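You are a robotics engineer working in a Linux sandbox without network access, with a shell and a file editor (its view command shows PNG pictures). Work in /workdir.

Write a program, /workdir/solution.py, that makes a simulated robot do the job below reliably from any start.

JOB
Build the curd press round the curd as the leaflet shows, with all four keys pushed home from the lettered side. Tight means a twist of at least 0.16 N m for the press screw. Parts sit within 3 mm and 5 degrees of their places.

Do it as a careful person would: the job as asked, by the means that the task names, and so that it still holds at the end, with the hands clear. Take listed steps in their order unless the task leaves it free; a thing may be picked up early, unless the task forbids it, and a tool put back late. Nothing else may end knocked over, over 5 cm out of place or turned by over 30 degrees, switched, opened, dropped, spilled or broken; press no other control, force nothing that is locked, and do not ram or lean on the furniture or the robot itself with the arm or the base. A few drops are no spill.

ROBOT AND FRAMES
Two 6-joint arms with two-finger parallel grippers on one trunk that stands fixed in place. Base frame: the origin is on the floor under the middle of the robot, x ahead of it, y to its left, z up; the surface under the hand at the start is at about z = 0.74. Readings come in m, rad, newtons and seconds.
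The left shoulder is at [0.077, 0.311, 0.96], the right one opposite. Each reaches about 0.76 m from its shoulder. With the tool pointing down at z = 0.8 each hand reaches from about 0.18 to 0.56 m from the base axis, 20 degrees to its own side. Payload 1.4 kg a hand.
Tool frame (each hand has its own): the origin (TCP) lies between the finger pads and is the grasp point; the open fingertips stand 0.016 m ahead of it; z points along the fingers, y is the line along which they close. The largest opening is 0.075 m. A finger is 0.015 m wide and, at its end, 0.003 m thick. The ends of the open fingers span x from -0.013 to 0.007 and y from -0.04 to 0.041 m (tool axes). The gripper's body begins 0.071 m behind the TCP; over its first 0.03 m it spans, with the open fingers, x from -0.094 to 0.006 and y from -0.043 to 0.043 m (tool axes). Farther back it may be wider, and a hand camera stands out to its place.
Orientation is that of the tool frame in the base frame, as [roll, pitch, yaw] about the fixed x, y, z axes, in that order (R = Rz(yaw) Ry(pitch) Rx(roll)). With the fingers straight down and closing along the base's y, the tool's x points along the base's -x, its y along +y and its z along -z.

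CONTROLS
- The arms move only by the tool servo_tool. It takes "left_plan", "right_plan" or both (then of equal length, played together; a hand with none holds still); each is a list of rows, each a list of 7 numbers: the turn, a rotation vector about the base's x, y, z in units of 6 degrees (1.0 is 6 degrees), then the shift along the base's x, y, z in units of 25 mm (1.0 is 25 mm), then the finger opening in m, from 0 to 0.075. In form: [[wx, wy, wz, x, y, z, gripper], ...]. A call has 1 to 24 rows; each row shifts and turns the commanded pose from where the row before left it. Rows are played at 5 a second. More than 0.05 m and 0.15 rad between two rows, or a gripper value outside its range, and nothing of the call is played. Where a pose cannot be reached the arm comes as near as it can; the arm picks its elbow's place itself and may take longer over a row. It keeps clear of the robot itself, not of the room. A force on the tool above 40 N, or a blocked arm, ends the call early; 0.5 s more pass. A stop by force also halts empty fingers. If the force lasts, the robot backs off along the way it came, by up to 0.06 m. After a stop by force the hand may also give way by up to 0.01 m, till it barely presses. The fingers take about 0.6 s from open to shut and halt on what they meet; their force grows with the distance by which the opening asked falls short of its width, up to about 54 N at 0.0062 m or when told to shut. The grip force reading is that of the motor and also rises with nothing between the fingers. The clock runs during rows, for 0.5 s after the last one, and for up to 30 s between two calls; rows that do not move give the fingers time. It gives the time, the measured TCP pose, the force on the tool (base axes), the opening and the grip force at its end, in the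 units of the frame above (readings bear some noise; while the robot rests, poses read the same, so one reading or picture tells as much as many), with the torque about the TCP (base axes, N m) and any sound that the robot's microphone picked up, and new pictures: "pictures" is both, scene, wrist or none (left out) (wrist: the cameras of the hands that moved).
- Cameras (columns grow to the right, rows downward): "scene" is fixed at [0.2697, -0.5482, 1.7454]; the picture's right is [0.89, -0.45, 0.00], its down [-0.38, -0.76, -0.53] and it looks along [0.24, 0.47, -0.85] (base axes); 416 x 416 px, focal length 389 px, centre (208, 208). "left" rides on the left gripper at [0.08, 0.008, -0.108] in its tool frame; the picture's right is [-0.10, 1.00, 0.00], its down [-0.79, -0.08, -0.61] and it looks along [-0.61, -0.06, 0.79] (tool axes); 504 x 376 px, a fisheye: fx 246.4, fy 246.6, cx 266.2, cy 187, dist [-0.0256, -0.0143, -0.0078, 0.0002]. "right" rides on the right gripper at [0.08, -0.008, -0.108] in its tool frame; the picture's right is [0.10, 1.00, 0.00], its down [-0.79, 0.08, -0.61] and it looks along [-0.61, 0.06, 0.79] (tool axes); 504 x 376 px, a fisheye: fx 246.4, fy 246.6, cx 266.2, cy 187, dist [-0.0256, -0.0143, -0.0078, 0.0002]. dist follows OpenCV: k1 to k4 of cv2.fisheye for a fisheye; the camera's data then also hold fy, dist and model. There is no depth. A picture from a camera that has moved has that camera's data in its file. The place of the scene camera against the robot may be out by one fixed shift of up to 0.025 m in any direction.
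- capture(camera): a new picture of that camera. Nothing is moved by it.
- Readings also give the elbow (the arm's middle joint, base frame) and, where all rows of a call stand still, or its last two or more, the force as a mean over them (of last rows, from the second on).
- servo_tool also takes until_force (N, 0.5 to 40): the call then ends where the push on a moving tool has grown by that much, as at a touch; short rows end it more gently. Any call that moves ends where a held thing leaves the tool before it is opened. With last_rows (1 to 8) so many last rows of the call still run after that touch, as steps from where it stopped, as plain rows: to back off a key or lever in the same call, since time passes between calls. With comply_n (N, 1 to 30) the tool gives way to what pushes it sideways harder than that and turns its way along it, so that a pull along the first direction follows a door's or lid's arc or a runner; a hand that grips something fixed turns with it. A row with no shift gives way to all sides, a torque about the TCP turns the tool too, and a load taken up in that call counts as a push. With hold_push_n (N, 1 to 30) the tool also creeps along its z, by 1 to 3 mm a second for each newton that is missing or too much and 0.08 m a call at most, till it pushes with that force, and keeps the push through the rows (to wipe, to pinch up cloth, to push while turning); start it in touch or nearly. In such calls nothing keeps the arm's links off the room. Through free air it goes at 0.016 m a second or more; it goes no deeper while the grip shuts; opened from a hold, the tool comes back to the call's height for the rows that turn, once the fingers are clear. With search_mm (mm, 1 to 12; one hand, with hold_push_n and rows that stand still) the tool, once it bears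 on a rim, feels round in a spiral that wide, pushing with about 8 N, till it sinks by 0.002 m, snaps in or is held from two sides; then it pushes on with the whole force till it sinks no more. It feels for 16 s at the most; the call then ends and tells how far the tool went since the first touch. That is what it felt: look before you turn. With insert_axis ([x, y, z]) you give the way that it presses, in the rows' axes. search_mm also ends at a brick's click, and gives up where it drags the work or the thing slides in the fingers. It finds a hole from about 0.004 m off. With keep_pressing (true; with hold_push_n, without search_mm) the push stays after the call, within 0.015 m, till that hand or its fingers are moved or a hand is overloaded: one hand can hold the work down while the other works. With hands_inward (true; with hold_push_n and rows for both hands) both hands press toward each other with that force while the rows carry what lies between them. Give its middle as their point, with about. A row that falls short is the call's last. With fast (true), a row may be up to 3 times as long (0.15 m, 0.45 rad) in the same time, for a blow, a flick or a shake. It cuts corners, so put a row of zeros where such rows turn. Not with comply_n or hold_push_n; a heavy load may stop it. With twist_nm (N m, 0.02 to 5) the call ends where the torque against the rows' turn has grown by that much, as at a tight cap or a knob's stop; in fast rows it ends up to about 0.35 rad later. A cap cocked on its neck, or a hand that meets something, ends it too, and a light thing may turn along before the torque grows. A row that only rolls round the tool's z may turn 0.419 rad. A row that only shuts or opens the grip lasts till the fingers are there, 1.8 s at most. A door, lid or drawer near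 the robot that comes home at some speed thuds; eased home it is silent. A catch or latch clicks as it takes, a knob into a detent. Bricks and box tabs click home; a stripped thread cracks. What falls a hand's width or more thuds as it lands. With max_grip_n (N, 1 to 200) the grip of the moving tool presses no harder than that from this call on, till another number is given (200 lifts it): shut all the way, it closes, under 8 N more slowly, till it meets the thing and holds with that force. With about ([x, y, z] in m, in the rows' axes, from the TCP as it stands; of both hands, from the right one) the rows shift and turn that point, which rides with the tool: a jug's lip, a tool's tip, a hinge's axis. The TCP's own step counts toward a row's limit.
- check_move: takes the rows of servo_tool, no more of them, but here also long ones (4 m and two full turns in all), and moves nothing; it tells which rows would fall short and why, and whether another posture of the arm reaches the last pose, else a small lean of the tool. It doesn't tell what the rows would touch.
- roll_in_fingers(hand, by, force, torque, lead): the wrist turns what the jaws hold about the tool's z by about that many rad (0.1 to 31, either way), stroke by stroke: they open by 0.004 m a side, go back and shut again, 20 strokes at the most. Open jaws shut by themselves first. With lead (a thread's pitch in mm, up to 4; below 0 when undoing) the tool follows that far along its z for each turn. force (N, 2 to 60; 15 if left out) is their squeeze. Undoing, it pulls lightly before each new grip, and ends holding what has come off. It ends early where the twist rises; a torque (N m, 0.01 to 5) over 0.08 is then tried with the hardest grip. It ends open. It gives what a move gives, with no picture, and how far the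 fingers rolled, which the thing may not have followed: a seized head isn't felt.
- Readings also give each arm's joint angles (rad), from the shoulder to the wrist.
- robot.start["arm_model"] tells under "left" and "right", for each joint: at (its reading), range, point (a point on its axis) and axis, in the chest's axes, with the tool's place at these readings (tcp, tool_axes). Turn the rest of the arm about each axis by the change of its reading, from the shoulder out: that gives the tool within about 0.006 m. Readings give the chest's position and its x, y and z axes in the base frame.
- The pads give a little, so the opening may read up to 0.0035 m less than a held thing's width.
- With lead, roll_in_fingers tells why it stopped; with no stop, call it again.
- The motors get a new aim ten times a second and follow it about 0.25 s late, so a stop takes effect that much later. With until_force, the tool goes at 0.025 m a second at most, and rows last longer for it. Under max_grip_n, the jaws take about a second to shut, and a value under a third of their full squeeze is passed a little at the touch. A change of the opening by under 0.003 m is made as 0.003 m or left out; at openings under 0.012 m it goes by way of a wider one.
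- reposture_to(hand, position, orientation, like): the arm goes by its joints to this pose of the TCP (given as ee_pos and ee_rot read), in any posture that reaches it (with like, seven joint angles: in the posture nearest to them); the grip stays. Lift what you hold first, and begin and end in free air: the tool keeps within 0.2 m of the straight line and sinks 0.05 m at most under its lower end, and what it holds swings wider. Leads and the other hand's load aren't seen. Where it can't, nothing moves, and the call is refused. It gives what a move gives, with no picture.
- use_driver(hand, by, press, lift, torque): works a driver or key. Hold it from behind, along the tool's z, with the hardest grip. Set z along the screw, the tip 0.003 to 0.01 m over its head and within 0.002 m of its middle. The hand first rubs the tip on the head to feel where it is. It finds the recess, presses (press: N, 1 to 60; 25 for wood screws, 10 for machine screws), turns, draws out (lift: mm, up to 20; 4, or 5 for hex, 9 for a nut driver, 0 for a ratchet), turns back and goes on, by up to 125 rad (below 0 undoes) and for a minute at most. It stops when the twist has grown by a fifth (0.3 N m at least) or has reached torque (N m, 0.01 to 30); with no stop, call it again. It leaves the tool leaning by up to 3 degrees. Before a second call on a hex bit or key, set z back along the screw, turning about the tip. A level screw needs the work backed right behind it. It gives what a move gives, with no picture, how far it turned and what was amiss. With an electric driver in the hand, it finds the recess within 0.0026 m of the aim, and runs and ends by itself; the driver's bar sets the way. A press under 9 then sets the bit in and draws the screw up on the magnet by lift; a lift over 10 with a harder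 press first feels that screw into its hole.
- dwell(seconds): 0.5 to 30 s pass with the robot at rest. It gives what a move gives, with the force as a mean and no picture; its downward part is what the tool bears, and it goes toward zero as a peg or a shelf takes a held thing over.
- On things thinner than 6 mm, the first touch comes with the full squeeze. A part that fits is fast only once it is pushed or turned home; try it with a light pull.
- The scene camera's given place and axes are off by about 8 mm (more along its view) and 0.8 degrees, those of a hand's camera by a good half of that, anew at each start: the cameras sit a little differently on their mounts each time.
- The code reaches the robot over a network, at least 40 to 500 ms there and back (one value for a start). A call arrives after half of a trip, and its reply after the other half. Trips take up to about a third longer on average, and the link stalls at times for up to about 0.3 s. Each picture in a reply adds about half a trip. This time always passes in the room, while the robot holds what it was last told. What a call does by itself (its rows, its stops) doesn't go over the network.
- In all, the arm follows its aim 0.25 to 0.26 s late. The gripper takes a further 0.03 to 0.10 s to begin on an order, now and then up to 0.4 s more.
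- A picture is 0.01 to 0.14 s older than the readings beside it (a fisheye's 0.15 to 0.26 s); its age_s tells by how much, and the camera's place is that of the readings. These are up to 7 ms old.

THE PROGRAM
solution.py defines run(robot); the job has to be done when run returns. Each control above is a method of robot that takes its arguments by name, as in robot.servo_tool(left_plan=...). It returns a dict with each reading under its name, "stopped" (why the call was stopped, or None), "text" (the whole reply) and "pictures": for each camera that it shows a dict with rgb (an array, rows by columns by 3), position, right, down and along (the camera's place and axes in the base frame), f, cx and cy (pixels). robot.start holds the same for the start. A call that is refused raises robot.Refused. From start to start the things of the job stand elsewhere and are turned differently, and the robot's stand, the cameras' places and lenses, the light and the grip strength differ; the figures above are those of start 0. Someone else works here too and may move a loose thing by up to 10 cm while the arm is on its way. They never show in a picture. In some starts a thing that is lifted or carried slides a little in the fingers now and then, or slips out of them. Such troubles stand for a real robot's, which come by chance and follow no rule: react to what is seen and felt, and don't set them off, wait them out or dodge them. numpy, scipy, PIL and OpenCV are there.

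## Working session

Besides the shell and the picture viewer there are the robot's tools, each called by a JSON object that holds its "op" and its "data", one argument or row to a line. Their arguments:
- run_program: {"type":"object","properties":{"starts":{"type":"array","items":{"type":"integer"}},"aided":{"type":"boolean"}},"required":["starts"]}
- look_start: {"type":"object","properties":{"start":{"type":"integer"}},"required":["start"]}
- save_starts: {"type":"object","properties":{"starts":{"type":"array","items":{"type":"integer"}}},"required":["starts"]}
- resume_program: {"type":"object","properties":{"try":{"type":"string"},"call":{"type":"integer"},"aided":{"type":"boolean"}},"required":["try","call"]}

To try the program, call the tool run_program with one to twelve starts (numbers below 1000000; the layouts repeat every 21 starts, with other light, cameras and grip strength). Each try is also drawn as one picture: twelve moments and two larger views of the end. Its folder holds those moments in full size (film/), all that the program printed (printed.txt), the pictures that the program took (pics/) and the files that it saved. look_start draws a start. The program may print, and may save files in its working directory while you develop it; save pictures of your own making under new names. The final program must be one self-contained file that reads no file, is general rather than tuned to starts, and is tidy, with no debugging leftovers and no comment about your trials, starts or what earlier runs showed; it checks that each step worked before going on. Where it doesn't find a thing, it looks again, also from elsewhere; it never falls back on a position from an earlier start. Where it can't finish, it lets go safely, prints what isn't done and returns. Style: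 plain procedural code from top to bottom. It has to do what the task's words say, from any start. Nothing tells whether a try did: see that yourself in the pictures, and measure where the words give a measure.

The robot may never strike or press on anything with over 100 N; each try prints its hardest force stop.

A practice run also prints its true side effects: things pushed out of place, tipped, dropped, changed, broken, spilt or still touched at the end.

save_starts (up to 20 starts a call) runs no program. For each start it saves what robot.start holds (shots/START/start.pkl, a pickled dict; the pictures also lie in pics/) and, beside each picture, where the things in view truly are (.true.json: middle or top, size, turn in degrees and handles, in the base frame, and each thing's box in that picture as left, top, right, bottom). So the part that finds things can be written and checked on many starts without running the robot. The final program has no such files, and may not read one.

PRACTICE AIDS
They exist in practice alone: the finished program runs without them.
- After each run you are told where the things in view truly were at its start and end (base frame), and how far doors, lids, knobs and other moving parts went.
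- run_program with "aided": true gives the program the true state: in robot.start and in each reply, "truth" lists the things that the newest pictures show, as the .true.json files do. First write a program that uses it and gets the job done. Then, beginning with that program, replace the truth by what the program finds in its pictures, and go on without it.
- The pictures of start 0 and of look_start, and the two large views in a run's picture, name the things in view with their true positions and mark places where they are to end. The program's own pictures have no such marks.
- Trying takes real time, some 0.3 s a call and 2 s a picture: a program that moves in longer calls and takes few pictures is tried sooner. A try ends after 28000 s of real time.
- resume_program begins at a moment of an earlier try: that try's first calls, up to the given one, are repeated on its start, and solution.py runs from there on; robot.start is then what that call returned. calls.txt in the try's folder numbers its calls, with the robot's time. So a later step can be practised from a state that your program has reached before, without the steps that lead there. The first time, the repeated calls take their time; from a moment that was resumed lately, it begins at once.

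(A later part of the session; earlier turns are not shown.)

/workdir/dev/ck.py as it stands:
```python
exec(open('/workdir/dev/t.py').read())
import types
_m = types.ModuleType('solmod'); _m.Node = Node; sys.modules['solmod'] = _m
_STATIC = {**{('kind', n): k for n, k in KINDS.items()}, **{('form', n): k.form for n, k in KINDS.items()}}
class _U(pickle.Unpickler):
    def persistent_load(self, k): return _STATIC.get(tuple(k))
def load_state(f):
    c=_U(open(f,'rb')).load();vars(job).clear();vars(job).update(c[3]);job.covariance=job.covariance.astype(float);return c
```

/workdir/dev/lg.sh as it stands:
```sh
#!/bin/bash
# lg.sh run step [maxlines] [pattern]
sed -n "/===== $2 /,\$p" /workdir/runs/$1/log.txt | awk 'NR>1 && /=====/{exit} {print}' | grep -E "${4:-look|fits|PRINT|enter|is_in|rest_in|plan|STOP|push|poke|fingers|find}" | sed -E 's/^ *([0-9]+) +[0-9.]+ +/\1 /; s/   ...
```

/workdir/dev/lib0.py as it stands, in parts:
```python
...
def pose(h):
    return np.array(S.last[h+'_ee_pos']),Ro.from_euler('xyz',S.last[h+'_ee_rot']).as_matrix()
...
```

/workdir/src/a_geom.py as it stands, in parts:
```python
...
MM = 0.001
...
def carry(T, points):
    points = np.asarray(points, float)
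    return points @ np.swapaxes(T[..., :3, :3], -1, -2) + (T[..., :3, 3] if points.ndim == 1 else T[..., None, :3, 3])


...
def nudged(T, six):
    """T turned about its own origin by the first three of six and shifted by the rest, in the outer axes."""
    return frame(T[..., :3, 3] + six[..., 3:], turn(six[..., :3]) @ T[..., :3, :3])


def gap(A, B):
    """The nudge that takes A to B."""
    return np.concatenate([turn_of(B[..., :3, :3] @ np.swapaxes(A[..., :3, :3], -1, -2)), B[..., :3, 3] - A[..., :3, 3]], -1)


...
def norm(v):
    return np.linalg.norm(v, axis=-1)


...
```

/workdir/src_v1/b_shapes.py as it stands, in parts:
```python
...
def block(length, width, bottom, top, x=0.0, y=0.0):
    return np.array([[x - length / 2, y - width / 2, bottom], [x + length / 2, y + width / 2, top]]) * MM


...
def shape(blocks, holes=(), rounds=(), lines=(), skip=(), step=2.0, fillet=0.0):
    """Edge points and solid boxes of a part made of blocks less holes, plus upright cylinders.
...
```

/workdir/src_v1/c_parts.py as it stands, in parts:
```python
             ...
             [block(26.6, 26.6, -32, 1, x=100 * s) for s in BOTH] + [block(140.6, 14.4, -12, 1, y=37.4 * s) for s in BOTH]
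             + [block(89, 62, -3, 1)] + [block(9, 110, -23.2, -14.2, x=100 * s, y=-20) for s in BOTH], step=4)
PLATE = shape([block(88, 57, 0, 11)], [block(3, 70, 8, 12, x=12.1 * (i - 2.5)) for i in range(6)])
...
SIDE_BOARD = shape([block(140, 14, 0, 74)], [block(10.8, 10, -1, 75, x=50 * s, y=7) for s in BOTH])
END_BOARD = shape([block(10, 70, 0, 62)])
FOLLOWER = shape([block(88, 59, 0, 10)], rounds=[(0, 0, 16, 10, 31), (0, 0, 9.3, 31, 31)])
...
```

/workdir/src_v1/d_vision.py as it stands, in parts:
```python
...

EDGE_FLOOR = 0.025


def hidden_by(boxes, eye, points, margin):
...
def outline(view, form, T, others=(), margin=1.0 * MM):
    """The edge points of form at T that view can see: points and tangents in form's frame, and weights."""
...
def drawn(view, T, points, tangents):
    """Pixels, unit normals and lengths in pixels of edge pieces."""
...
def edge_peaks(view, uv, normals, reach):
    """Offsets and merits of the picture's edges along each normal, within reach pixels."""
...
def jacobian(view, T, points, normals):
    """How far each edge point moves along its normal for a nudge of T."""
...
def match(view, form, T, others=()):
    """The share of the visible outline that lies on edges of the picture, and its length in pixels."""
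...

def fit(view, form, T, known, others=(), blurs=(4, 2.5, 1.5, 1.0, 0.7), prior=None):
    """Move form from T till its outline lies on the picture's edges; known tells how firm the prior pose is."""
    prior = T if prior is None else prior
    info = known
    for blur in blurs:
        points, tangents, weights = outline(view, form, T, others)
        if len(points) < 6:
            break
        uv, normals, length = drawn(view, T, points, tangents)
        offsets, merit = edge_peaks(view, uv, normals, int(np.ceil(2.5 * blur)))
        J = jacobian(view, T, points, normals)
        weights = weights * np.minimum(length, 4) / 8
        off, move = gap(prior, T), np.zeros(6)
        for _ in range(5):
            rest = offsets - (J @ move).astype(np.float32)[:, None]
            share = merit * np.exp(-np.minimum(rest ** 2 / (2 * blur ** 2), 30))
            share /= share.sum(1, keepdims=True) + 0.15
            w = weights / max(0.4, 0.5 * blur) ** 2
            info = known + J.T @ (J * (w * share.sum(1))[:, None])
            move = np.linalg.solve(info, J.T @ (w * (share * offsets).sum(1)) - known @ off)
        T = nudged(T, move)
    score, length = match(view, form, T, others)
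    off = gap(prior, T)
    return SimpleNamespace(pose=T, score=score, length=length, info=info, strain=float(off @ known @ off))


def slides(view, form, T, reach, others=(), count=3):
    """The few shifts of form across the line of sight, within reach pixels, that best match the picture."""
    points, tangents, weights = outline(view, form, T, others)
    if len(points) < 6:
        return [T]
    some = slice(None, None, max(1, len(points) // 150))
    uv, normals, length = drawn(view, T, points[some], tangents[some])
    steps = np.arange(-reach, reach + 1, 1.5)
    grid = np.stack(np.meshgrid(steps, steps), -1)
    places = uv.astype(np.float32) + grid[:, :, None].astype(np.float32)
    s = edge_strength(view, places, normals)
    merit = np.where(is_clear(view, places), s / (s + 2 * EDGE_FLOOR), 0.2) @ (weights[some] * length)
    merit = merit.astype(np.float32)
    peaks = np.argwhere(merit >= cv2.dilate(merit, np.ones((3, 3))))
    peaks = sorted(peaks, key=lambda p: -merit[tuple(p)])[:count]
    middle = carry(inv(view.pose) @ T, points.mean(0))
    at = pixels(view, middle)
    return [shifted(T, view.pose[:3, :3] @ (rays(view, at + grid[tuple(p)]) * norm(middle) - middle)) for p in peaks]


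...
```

View /workdir/tmp/a.png

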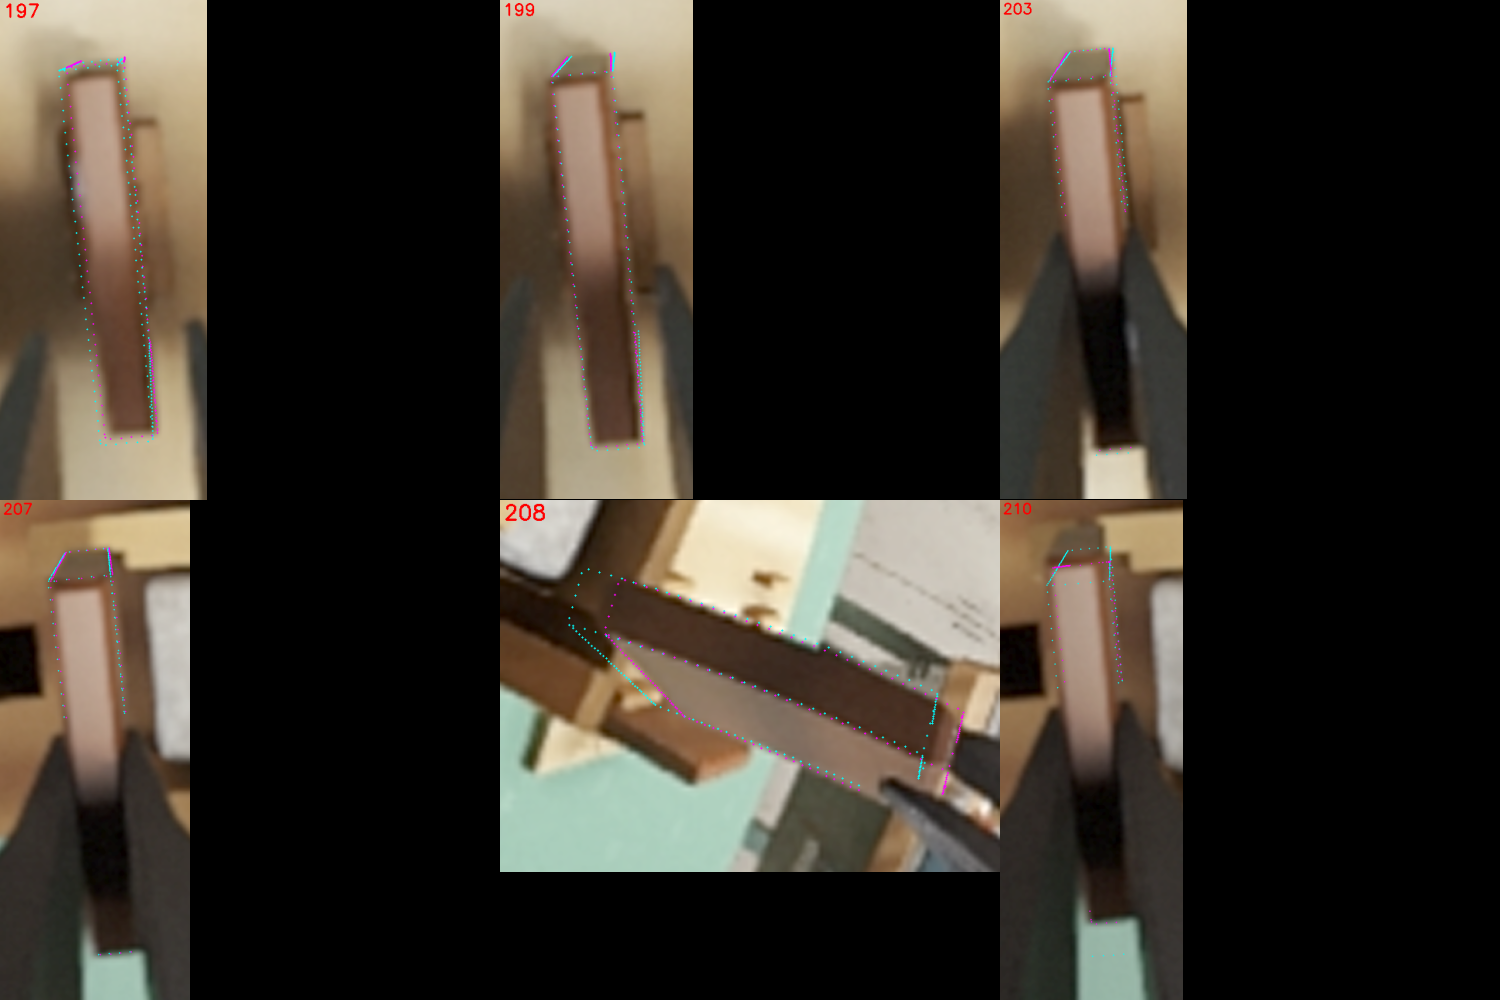

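```bash
cd /workdir; cp -r src src_v2; python3 - <<'EOF'
import re
p='src/d_vision.py';s=open(p).read()
old=s[s.index("def fit(view"):s.index("def slides(")]
new='''def fit(view, form, T, known, others=(), blurs=(4, 2.5, 1.5, 1.0, 0.7), prior=None):
    """Move form from T till its outline lies on the picture's edges; known tells how firm the prior pose is.

    Each edge as a whole may lie a little off the shape's, so a long edge counts for little more than a short one.
    """
    prior = T if prior is None else prior
    info = known
    for blur in blurs:
        points, tangents, weights = outline(view, form, T, others)
        if len(points) < 6:
            break
        uv, normals, length = drawn(view, T, points, tangents)
        offsets, merit = edge_peaks(view, uv, normals, int(np.ceil(2.5 * blur)))
        J = jacobian(view, T, points, normals)
        edge = np.r_[0, np.cumsum(norm(np.diff(points, axis=0) - tangents[:-1]) > 0.4 * norm(tangents[:-1]))]
        members = (edge == np.arange(edge[-1] + 1)[:, None]).astype(float)
        trueness = ((EDGE_ERROR * view.focal[0] / norm(carry(T, points[members.argmax(1)]) - view.pose[:3, 3])) ** 2 + 0.03) ** -1
        weights = weights * np.minimum(length, 4) / 8 / max(0.4, 0.5 * blur) ** 2
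        off, move = gap(prior, T), np.zeros(6)
        for _ in range(5):
            rest = offsets - (J @ move).astype(np.float32)[:, None]
            share = merit * np.exp(-np.minimum(rest ** 2 / (2 * blur ** 2), 30))
            share /= share.sum(1, keepdims=True) + 0.15
            rows, misses = np.column_stack([J, np.ones(len(J))]) * (weights * share.sum(1))[:, None], weights * (share * offsets).sum(1)
            sums = members @ rows
            absorbed = sums[:, :6].T / (sums[:, 6] + trueness)
            info = known + J.T @ rows[:, :6] - absorbed @ sums[:, :6]
            move = np.linalg.solve(info, J.T @ misses - absorbed @ (members @ misses) - known @ off)
        T = nudged(T, move)
    score, length = match(view, form, T, others)
    off = gap(prior, T)
    return SimpleNamespace(pose=T, score=score, length=length, info=info, strain=float(off @ known @ off))


'''
s=s.replace(old,new).replace("EDGE_FLOOR = 0.025\n","EDGE_FLOOR = 0.025\nEDGE_ERROR = 0.3 * MM\n")
open(p,'w').write(s)
p='src/c_parts.py';s=open(p).read()
s=s.replace("END_BOARD = shape([block(10, 70, 0, 62)])","END_BOARD = shape([block(9.8, 70, 0, 62)], fillet=1.5)")
s=s.replace("[block(89, 62, -3, 1)]","[block(89, 58, -3, 1)]")
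open(p,'w').write(s)
EOF
(N=8 python3 dev/rep.py 016_start[01] "end board" v 2>&1 | cut -c1-130 | tail -20) > tmp/o0.txt &
(WF=1 N=8 python3 dev/rep.py 016_start[01] "end board" v 2>&1 | cut -c1-130 | tail -1) > tmp/o1.txt ; wait; cat tmp/o0.txt tmp/o1.txt
```

```text
016_start0 208 end board new [-0.4  2.3  0.8] tilt 9.7 10.0 old [-0.8  6.6  0.7] True
016_start0 211 end board new [-0.9 -0.1  0.3] tilt 12.6 12.0 old [-1.3 10.2 -3.3] True
016_start0 214 end board new [-0.2  0.3  0.6] tilt 13.2 13.0 old [-0.4  7.  -0.3] True
016_start0 217 end board new [-0.8 -0.2  0.8] tilt 12.4 12.0 old [-0.5  0.8 -0.8] True
016_start0 244 end board new [-0.8 -0.8 -2.2] tilt 10.8 12.0 old [ 0.1 11.2  3.3] True
016_start0 247 end board new [-0.6 -0.3 -1.2] tilt 10.6 12.0 old [-0.9  3.7 -2.2] True
016_start0 250 end board new [-0.2  0.4 -1.5] tilt 10.1 11.0 old [-0.1  1.7 -1.2] True
016_start0 253 end board new [-0.4  0.1 -1.3] tilt 10.1 11.0 old [ 0.2  1.8 -1.3] True
016_start1 98 end board new [ 0.7 -0.3 -1.7] tilt 10.8 11.0 old [-0.5  8.7 -0.9] True
016_start1 101 end board new [ 0.7 -0.5 -1. ] tilt 12.8 13.0 old [-0.1  5.2  0.4] True
016_start1 104 end board new [ 0.   0.1 -0.1] tilt 10.8 11.0 old [-0.5  1.7  2. ] True
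016_start1 107 end board new [-0.2 -0.4 -0.3] tilt 10.2 10.0 old [-0.6  0.9  1.4] True
016_start1 138 end board new [-0.8  3.4 -1.7] tilt 11.1 11.0 old [-0.8 -2.5 -0.8] True
016_start1 141 end board new [-0.2  2.2 -1.3] tilt 12.3 12.0 old [-0.1  1.6 -0.4] True
016_start1 144 end board new [-0.   2.  -1.2] tilt 12.7 12.0 old [ 0.1  2.  -1. ] True
016_start1 160 end board new [-0.4  3.2 -2.7] tilt 2.9 5.0 old [-0.6  3.6 -3.7] False
016_start1 174 end board new [-0.2  5.6 -1. ] tilt 2.0 5.0 old [-0.2  8.2 -3. ] True
016_start1 179 end board new [-4.5 -4.6 -1.5] tilt 1.2 1.0 old [-4.7 -3.2 -3.2] True
end board   n  18 mean [-0.5  0.7 -0.9] rms [1.17 2.24 1.34] max [4.5 5.6 2.7] tilt rms 1.1 max 3.0 | old rms [1.24 5.54 2.01]
end board   n  18 mean [-0.6  1.4 -1.6] rms [1.24 3.04 3.1 ] max [4.5 5.8 9. ] tilt rms 1.1 max 2.9 | old rms [1.24 5.54 2.01]
```

```bash
cd /workdir; (python3 dev/zoom.py 016_start1 "end board" 3 137 138 159 160 174 179; cp tmp/a.png tmp/b.png) ; N=10 python3 dev/rep.py 016 "upright,pad" v 2>&1 | cut -c1-130 | tail -50
```

```text
016_start4 64 upright new [ 0.3 -0.8  0.9] tilt 0.6 0.0 old [ 1.2 -0.8  0.9] True
016_start4 68 upright new [-0.1 -0.6  0.6] tilt 0.5 0.0 old [ 0.7 -0.2  0.8] True
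016_start4 81 upright new [-2.9  1.  -0.1] tilt 10.4 9.0 old [-1.3  0.4  1.3] False
016_start4 84 upright new [-0.8  0.4  1.2] tilt 9.1 9.0 old [-1.   0.1  1.3] True
016_start4 93 upright new [-0.4  1.   0.9] tilt 0.2 1.0 old [0.2 0.5 2.6] True
016_start4 97 upright new [-0.2  0.1  0.8] tilt 11.7 12.0 old [-0.4 -0.5  0.8] True
016_start4 100 upright new [-0.5  0.7  0.8] tilt 10.1 10.0 old [-0.7  0.2  0.6] True
016_start4 168 upright new [ 2.2 -1.5  3.5] tilt 10.1 12.0 old [ 2.  -1.7  3.5] False
016_start4 171 upright new [ 1.9 -1.9  4.3] tilt 9.8 12.0 old [ 1.8 -2.   4.1] False
016_start4 177 upright new [ 1.6 -1.   4.4] tilt 9.6 12.0 old [ 1.4 -1.2  4.2] False
016_start4 183 upright new [ 2.  -1.3  5.3] tilt 9.8 12.0 old [ 1.7 -1.2  4.6] False
016_start4 189 upright new [ 1.7 -1.8  4.9] tilt 9.3 12.0 old [ 1.5 -1.8  4.3] False
016_start4 204 upright new [ 1.2 -0.9  4.6] tilt 10.0 12.0 old [ 1.2 -1.2  4.3] False
016_start4 207 upright new [ 1.4 -1.2  3.9] tilt 10.1 12.0 old [ 1.4 -1.5  3.6] False
016_start4 213 upright new [ 2.5 -1.5  4.6] tilt 9.8 12.0 old [ 2.2 -1.8  4.2] False
016_start4 219 upright new [ 1.4 -1.3  4.9] tilt 9.5 12.0 old [ 1.1 -1.6  4.3] False
016_start4 225 upright new [ 1.3 -1.   5.1] tilt 9.6 12.0 old [ 1.1 -1.2  4.5] False
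016_start4 240 upright new [ 1.7 -1.7  4.1] tilt 9.6 12.0 old [ 1.5 -1.9  3.8] False
016_start4 243 upright new [ 1.4 -1.3  4.7] tilt 10.0 12.0 old [ 1.2 -1.5  4.3] False
016_start4 249 upright new [ 2.1 -1.2  4.8] tilt 9.6 12.0 old [ 1.8 -1.4  4.3] False
016_start4 255 upright new [ 1.7 -0.6  3.7] tilt 9.9 12.0 old [ 1.5 -0.9  3.4] False
016_start4 261 upright new [ 1.6 -1.5  4. ] tilt 10.0 12.0 old [ 1.6 -1.7  3.6] False
016_start4 277 upright new [-2.1  0.3 -0.2] tilt 89.9 90.0 old [-3.   1.  -0.3] True
016_start5 46 upright new [0.5 0.6 1.4] tilt 10.1 10.0 old [0.7 0.5 1.5] True
016_start5 49 upright new [0.6 0.3 1.1] tilt 9.6 10.0 old [0.8 0.2 1.1] True
016_start5 57 upright new [0.6 0.7 0.2] tilt 0.8 1.0 old [1.3 0.7 0.7] True
016_start5 61 upright new [ 0.3  1.2 -0.3] tilt 0.1 0.0 old [1.  1.2 0.3] True
016_start5 75 upright new [ 0.6 -1.6  1.6] tilt 10.4 10.0 old [ 0.4 -2.   1.5] True
016_start5 78 upright new [ 0.4 -0.6  0.9] tilt 9.8 10.0 old [ 0.1 -1.   0.8] True
016_start5 88 upright new [ 0.  -1.6  0.8] tilt 0.4 0.0 old [-0.1 -2.2  1.3] True
016_start5 92 upright new [ 0.7 -1.7  0.8] tilt 0.4 0.0 old [ 0.4 -2.1  0.8] True
016_start6 45 upright new [-0.5  0.8  1.8] tilt 10.0 10.0 old [-0.1  0.9  1.7] True
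016_start6 48 upright new [-0.7  0.9  1.4] tilt 10.1 10.0 old [-0.3  1.   1.1] True
016_start6 56 upright new [ 0.   1.3 -0.3] tilt 0.7 0.0 old [0.9 1.5 0.6] True
016_start6 60 upright new [0.4 1.3 0. ] tilt 0.5 0.0 old [1.1 1.3 0.7] True
016_start6 74 upright new [ 0.3 -1.8  1.5] tilt 9.7 10.0 old [-0.1 -2.1  1.2] True
016_start6 77 upright new [-0.2 -2.1  0.9] tilt 9.4 10.0 old [-0.5 -2.4  0.5] True
016_start6 87 upright new [-0.3 -1.9  1.3] tilt 0.5 1.0 old [ 0.2 -2.3  2.6] True
016_start6 91 upright new [ 0.5 -2.   1.1] tilt 12.0 12.0 old [ 0.2 -2.2  0.9] True
016_start6 94 upright new [ 0.2 -2.2  1.7] tilt 9.9 10.0 old [-0.1 -2.5  1.3] True
016_start7 48 upright new [ 0.3 -1.3  1.2] tilt 9.6 9.0 old [ 0.7 -1.   1. ] True
016_start7 51 upright new [-0.3 -0.6  0.9] tilt 9.5 9.0 old [ 0.1 -0.3  0.8] True
016_start7 59 upright new [ 1.1 -0.9  0.4] tilt 0.9 0.0 old [ 2.  -0.8  1.2] True
016_start7 63 upright new [ 1.7 -0.8 -0.5] tilt 0.5 0.0 old [ 5.6 -1.1  1.3] True
016_start7 77 upright new [-0.1  0.3  0.2] tilt 10.7 11.0 old [-0.2  0.5  0.3] True
016_start7 80 upright new [0.8 0.4 0.7] tilt 10.1 10.0 old [0.5 0.5 0.8] True
016_start7 90 upright new [0.2 0.1 0.8] tilt 0.3 1.0 old [0.3 0.  1. ] True
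016_start7 94 upright new [0.5 0.9 1. ] tilt 0.4 0.0 old [0.5 0.5 1.3] True
pad         n   4 mean [-0.4 -1.8 -4.6] rms [0.64 1.94 5.26] max [1.1 2.5 7.1] tilt rms 1.8 max 2.7 | old rms [0.46 1.68 4.41]
upright     n  50 mean [ 0.5 -0.6  1.9] rms [1.17 1.22 2.6 ] max [2.9 2.2 5.3] tilt rms 1.3 max 2.7 | old rms [1.37 1.36 2.45]
```

View /workdir/tmp/b.png

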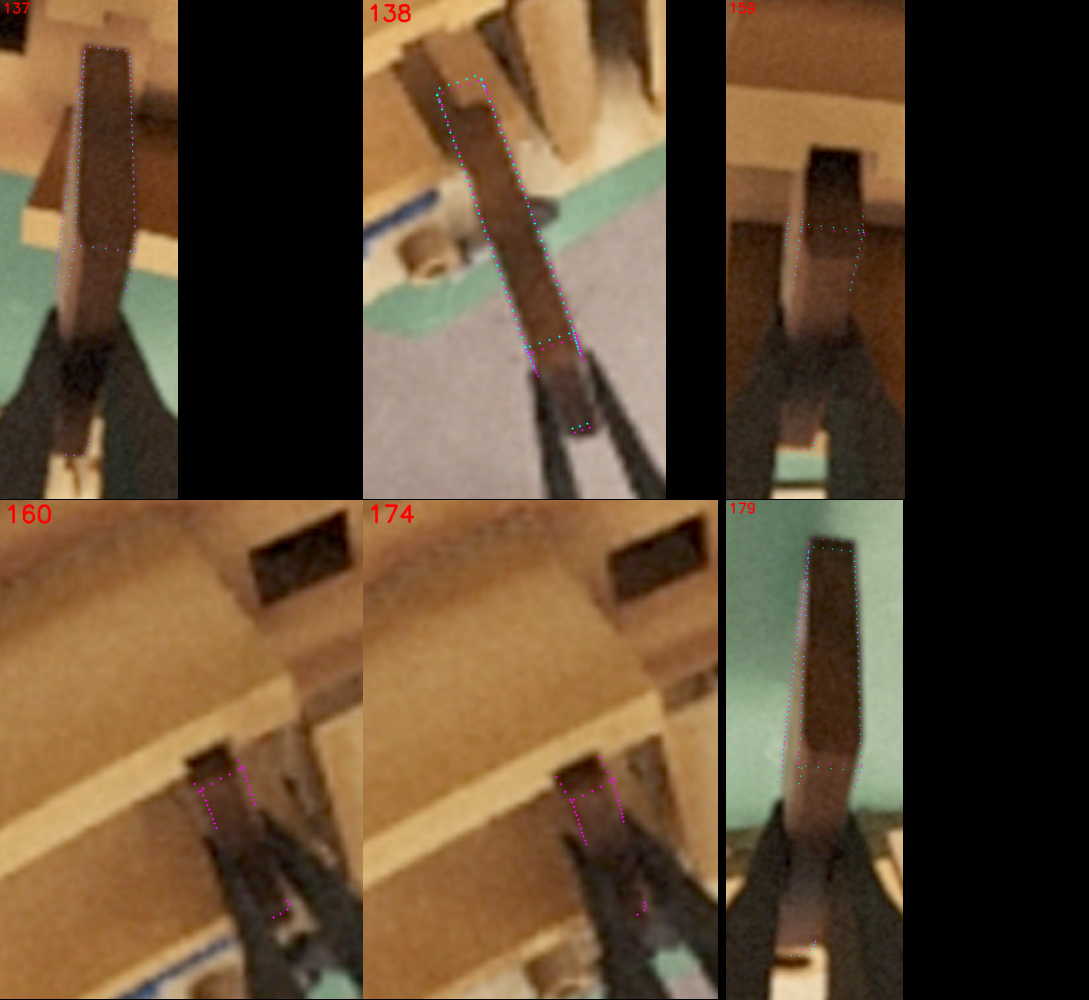

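```bash
cd /workdir; dev/lg.sh 016_start0 9 40 | cut -c1-175; C=$(dev/lg.sh 016_start0 9 60 look | awk '{print $1}' | head -12 | tr '\n' ' '); python3 dev/zoom.py 016_start0 "pad" 4 $C
```

```text
298 look l base 0.87/554/3 d0.5,0.1 
298 find pad True 0.62 [340. 251. 760.]
298 plan pad left -0.49 direct pt [0. 0. 17.] lean 0 skew 0 seat [422. -1. 856.]
300 look l pad 0.81/92/2 d1.4,0.1 T d[10. -1. -0.] tilt 0 yaw -32.0
302 look l pad 0.60/108/4 d6.1,2.5 T d[8. -4. 3.] tilt 0 yaw -32.0
305 fingers l 0.0 -> 16.7 F 53.2 moved [0.8 0.2 -0.6]
307 look l pad 0.82/60/5 d2.6,1.9 T d[7. -5. 5.] tilt 2 yaw -32.0
307 plan pad left -0.07 direct pt [-1.02 -0.87 17.95] lean 3 skew 0 seat [422. -1. 857.]
311 look l base 0.86/636/0 d0.3,0.1 | pad 0.73/64/3 d5.5,5.5 T [1.3 4. 114.5] est [0.6 1.9 108.7] tilt 8 yaw 149.0
312 look r base 0.77/612/0 d0.3,0.1 | pad! 0.20/19/0 d0.0,0.0 T [1.3 4. 114.5] est [0.6 2. 108.7] tilt 8 yaw 149.0
314 look l base 0.85/665/2 d0.5,0.1 | pad 0.73/64/1 d1.1,0.5 T [1.3 4.1 98.5] est [1.3 2.1 94.4] tilt 11 yaw 149.0
315 look r base 0.76/611/0 d0.2,0.0 | pad! 0.13/10/1 d0.0,0.0 T [1.3 4.1 98.5] est [1.3 2.1 94.4] tilt 11 yaw 149.0
316 enter 1 foot [2.6 0.3 5.1] rot [-0.2 -8.7 -0.1] toe [2.7 0.3 3.8] F [0. 0. 0.]
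317 enter 2 foot [-7. 3.6 2.3] rot [0.4 -7.3 0.3] toe [-6.9 3.6 1.2] F [-1.3 -0. -1.]
318 enter 2 foot [-3.4 -0.9 1.3] rot [0.1 0.5 -0.2] F [-0. 0. -1.5]
319 rest_in 2 foot [-2.2 0.5 1.1] rot [0.1 0.9 -0.1] F [0. 0. -1.1]
320 look l base 0.88/620/1 d0.2,0.1 | pad 0.87/48/0 d0.5,0.6 T [-1.2 2.4 86.5] est [-1.4 0.5 81.3] tilt 1 yaw 149.0
321 look r base 0.76/619/2 d0.5,0.0 | pad! 0.00/0/0 d0.0,0.0 T [-1.2 2.4 86.5] est [-1.5 0.6 81.3] tilt 1 yaw 149.0
321 is_in True foot [-1.7 -1.2 -0.1] rot [0.5 0.3 -0.1]
322 fingers l 27.0 -> 26.5 F 0.0 moved [0.3 0.2 0.6]
324 look l base 0.85/587/2 d0.8,0.1 | pad 0.76/84/5 d3.5,0.7 T [-0.3 2.7 81.5] est [-0.7 1.8 78.3] tilt 0 yaw 150.0
325 look r base 0.77/641/2 d0.2,0.0 | pad 0.69/49/4 d2.7,0.5 T [-0.3 2.7 81.5] est [0.2 2.5 81.] tilt 0 yaw 150.0
325 fits True foot [0.1 0.5 -0.6] rot [-0.1 0.2 -0.1]
325 PRINT The press is not finished: dev stopTraceback (most recent call last):
  File "/workdir/dev/zoom.py", line 30, in <module>
    v.pose=pose_of(v.camera);T=pose_of(t);rel=inv(v.pose)@T;track(v,t);v.pose=pose_of(v.camera)
                               ~~~~~~~^^^
  File "/workdir/src/f_state.py", line 57, in pose_of
    return pose_of(node.parent) @ (node.local if node.errors is None else chain(node.side, true_joints(node, node.q))[2])
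           ~~~~~~~~~~~~~~~~~~~~~^~~~~~~~~~~~~~~~~~~~~~~~~~~~~~~~~~~~~~~~~~~~~~~~~~~~~~~~~~~~~~~~~~~~~~~~~~~~~~~~~~~~~~~~~
ValueError: matmul: Input operand 1 does not have enough dimensions (has 0, gufunc core with signature (n?,k),(k,m?)->(n?,m?) requires 1)
```

View /workdir/tmp/a.png

```text
The path /workdir/tmp/a.png does not exist. Please provide a valid path.
```

```bash
cd /workdir; python3 dev/zoom.py 016_start0 "pad" 4 300 302 307 311 312 314 324 325
```

```text
(no output)
```

View /workdir/tmp/a.png

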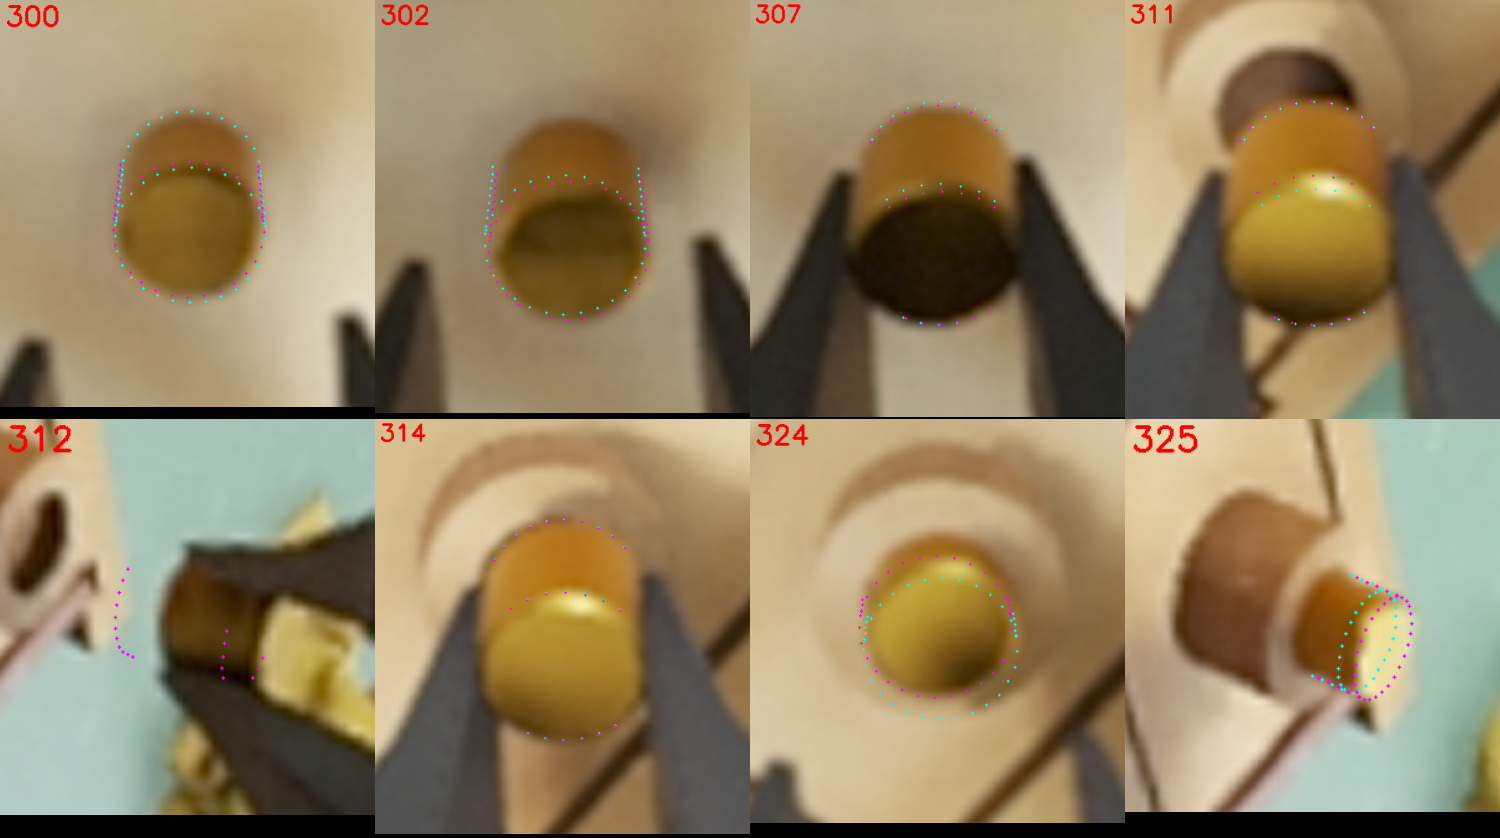

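```bash
cd /workdir; C=$(dev/lg.sh 016_start5 15 60 look | awk '{print $1}' | head -8 | tr '\n' ' '); echo $C; python3 dev/zoom.py 016_start5 "short key" 4 $C; cp tmp/a.png tmp/b.png;  C=$(dev/lg.sh 016_start6 17 60 look | awk '{print $1}' | head -12 | tr '\n' ' '); echo $C; dev/lg.sh 016_start6 17 30 | cut -c1-160
```

```text
127 129 134 136 137 139 140 146
145 147 151 155 156 158 159 164 165 168 169
143 plan screw right -0.03 direct pt [0. 0. 57.] lean 18 skew 0 seat [421. -9. 902.]
145 look r screw 0.71/336/3 d0.9,1.5 T?
147 look r screw 0.71/387/2 d1.3,0.2 T?
149 fingers r 0.0 -> 13.4 F 57.2 moved [-0.2 0.2 0.1]
151 look r screw 0.72/262/6 d2.6,3.4 T?
151 plan screw right -0.02 direct pt [-1.09 -0.32 55.55] lean 16 skew 0 seat [421. -9. 902.]
155 look r base 0.71/852/6 d0.5,0.4 | screw 0.58/270/6 d0.7,0.8 T?
156 look l base 0.74/1567/3 d0.7,0.2 | screw! 0.39/385/7 d0.0,0.0 T [1.6 0.6 168.5] est [1.8 -1.9 168.2] tilt 9 yaw -90.0
158 look r base 0.71/839/1 d0.3,0.0 | screw 0.58/267/1 d0.2,0.3 T [-4. 2.2 161.5] est [-3.7 0.1 161.1] tilt 9 yaw -89.0
159 look l base 0.74/1596/8 d0.4,0.1 | screw 0.40/388/10 d0.5,6.1 T [-4. 2.2 161.5] est [-3.2 0.3 161.5] tilt 9 yaw -89.0
160 enter 1 foot [2.7 1. 6.5] rot [0.7 -8.2 0.1] toe [2.8 1. 5.6] F [0. 0. 0.]
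161 enter 2 foot [-2.4 -1.5 0.3] rot [-0.4 -7.1 -0.] toe [-2.3 -1.5 -0.5] F [-1.1 0. -1.]
162 enter 2 foot [0.2 -1.6 -3.7] rot [-0.8 0.2 -0.1] F [-0. -0. -1.5]
163 rest_in 2 foot [0.2 -2.5 -5.7] rot [-0.9 0.6 -0.] F [-0. 0. -1.5]
164 look r base 0.72/1188/10 d0.7,0.3 | screw 0.48/252/13 d2.5,4.2 T?
165 look l base 0.74/1603/12 d0.7,0.0 | screw! 0.48/321/56 d0.0,0.0 T?
165 is_in True foot [-0.9 -0.7 -6.6] rot [-3.9 0.7 -3.1]
166 fingers r 22.0 -> 22.4 F 0.1 moved [0.7 -0.5 0.5]
168 look r base 0.74/1024/8 d0.9,0.1 | screw 0.67/342/17 d6.6,1.7 T?
169 look l base 0.74/1596/12 d0.5,0.0 | screw 0.55/433/18 d1.2,1.6 T?
169 is_in True foot [-2. -0.2 -13.] rot [-1.6 1. -4.]
```

View /workdir/tmp/b.png

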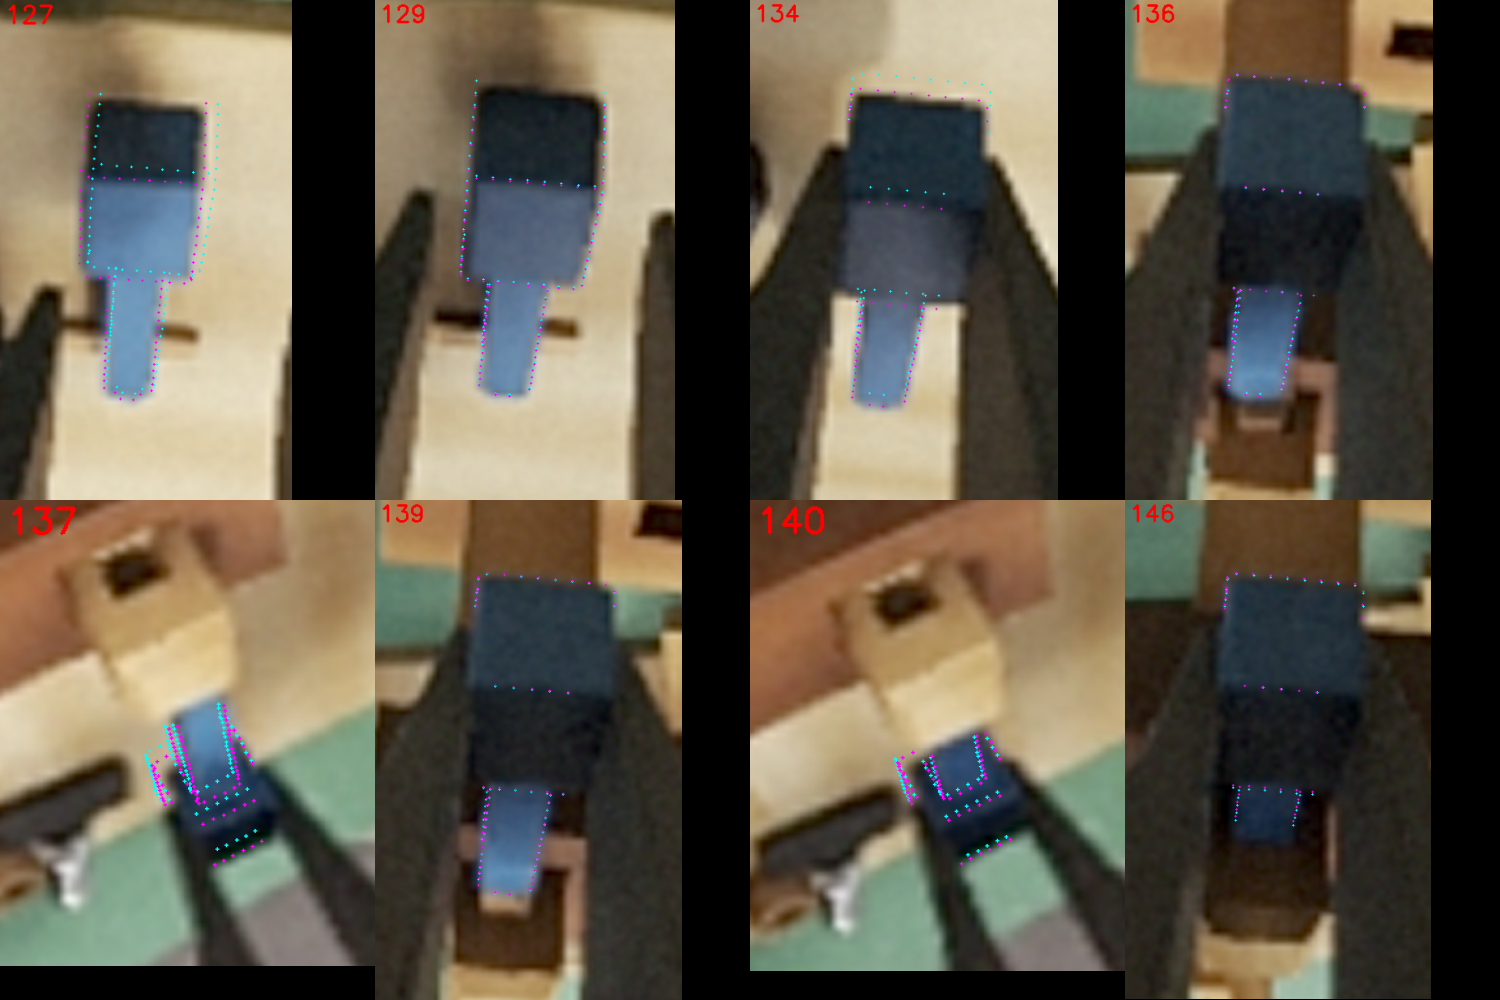

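```bash
cd /workdir; python3 dev/zoom.py 016_start6 "screw" 4 145 147 155 156 165 168 169 $(dev/lg.sh 016_start6 18 60 look | awk '{print $1}' | head -2 | tail -1)
```

```text
Traceback (most recent call last):
  File "/workdir/dev/zoom.py", line 28, in <module>
    arm=replay(run,int(c));v=arm.view;t=current(sys.argv[2]);get_bearings(v)
                                        ~~~~~~~^^^^^^^^^^^^^
  File "/workdir/dev/zoom.py", line 22, in current
    return [t for t in job.memo[name] if t not in job.built][0]
           ~~~~~~~~~~~~~~~~~~~~~~~~~~~~~~~~~~~~~~~~~~~~~~~~~^^^
IndexError: list index out of range
```

View /workdir/tmp/a.png

```text
The path /workdir/tmp/a.png does not exist. Please provide a valid path.
```

```bash
cd /workdir; sed -i 's/return \[t for t in job.memo\[name\] if t not in job.built\]\[0\]/return ([t for t in job.memo[name] if t not in job.built]+job.memo[name][-1:])[0]/' dev/zoom.py; python3 dev/zoom.py 016_start6 "screw" 4 145 147 155 156 165 168 169 $(dev/lg.sh 016_start6 18 60 look | awk '{print $1}' | head -2 | tail -1)
```

```text
(no output)
```

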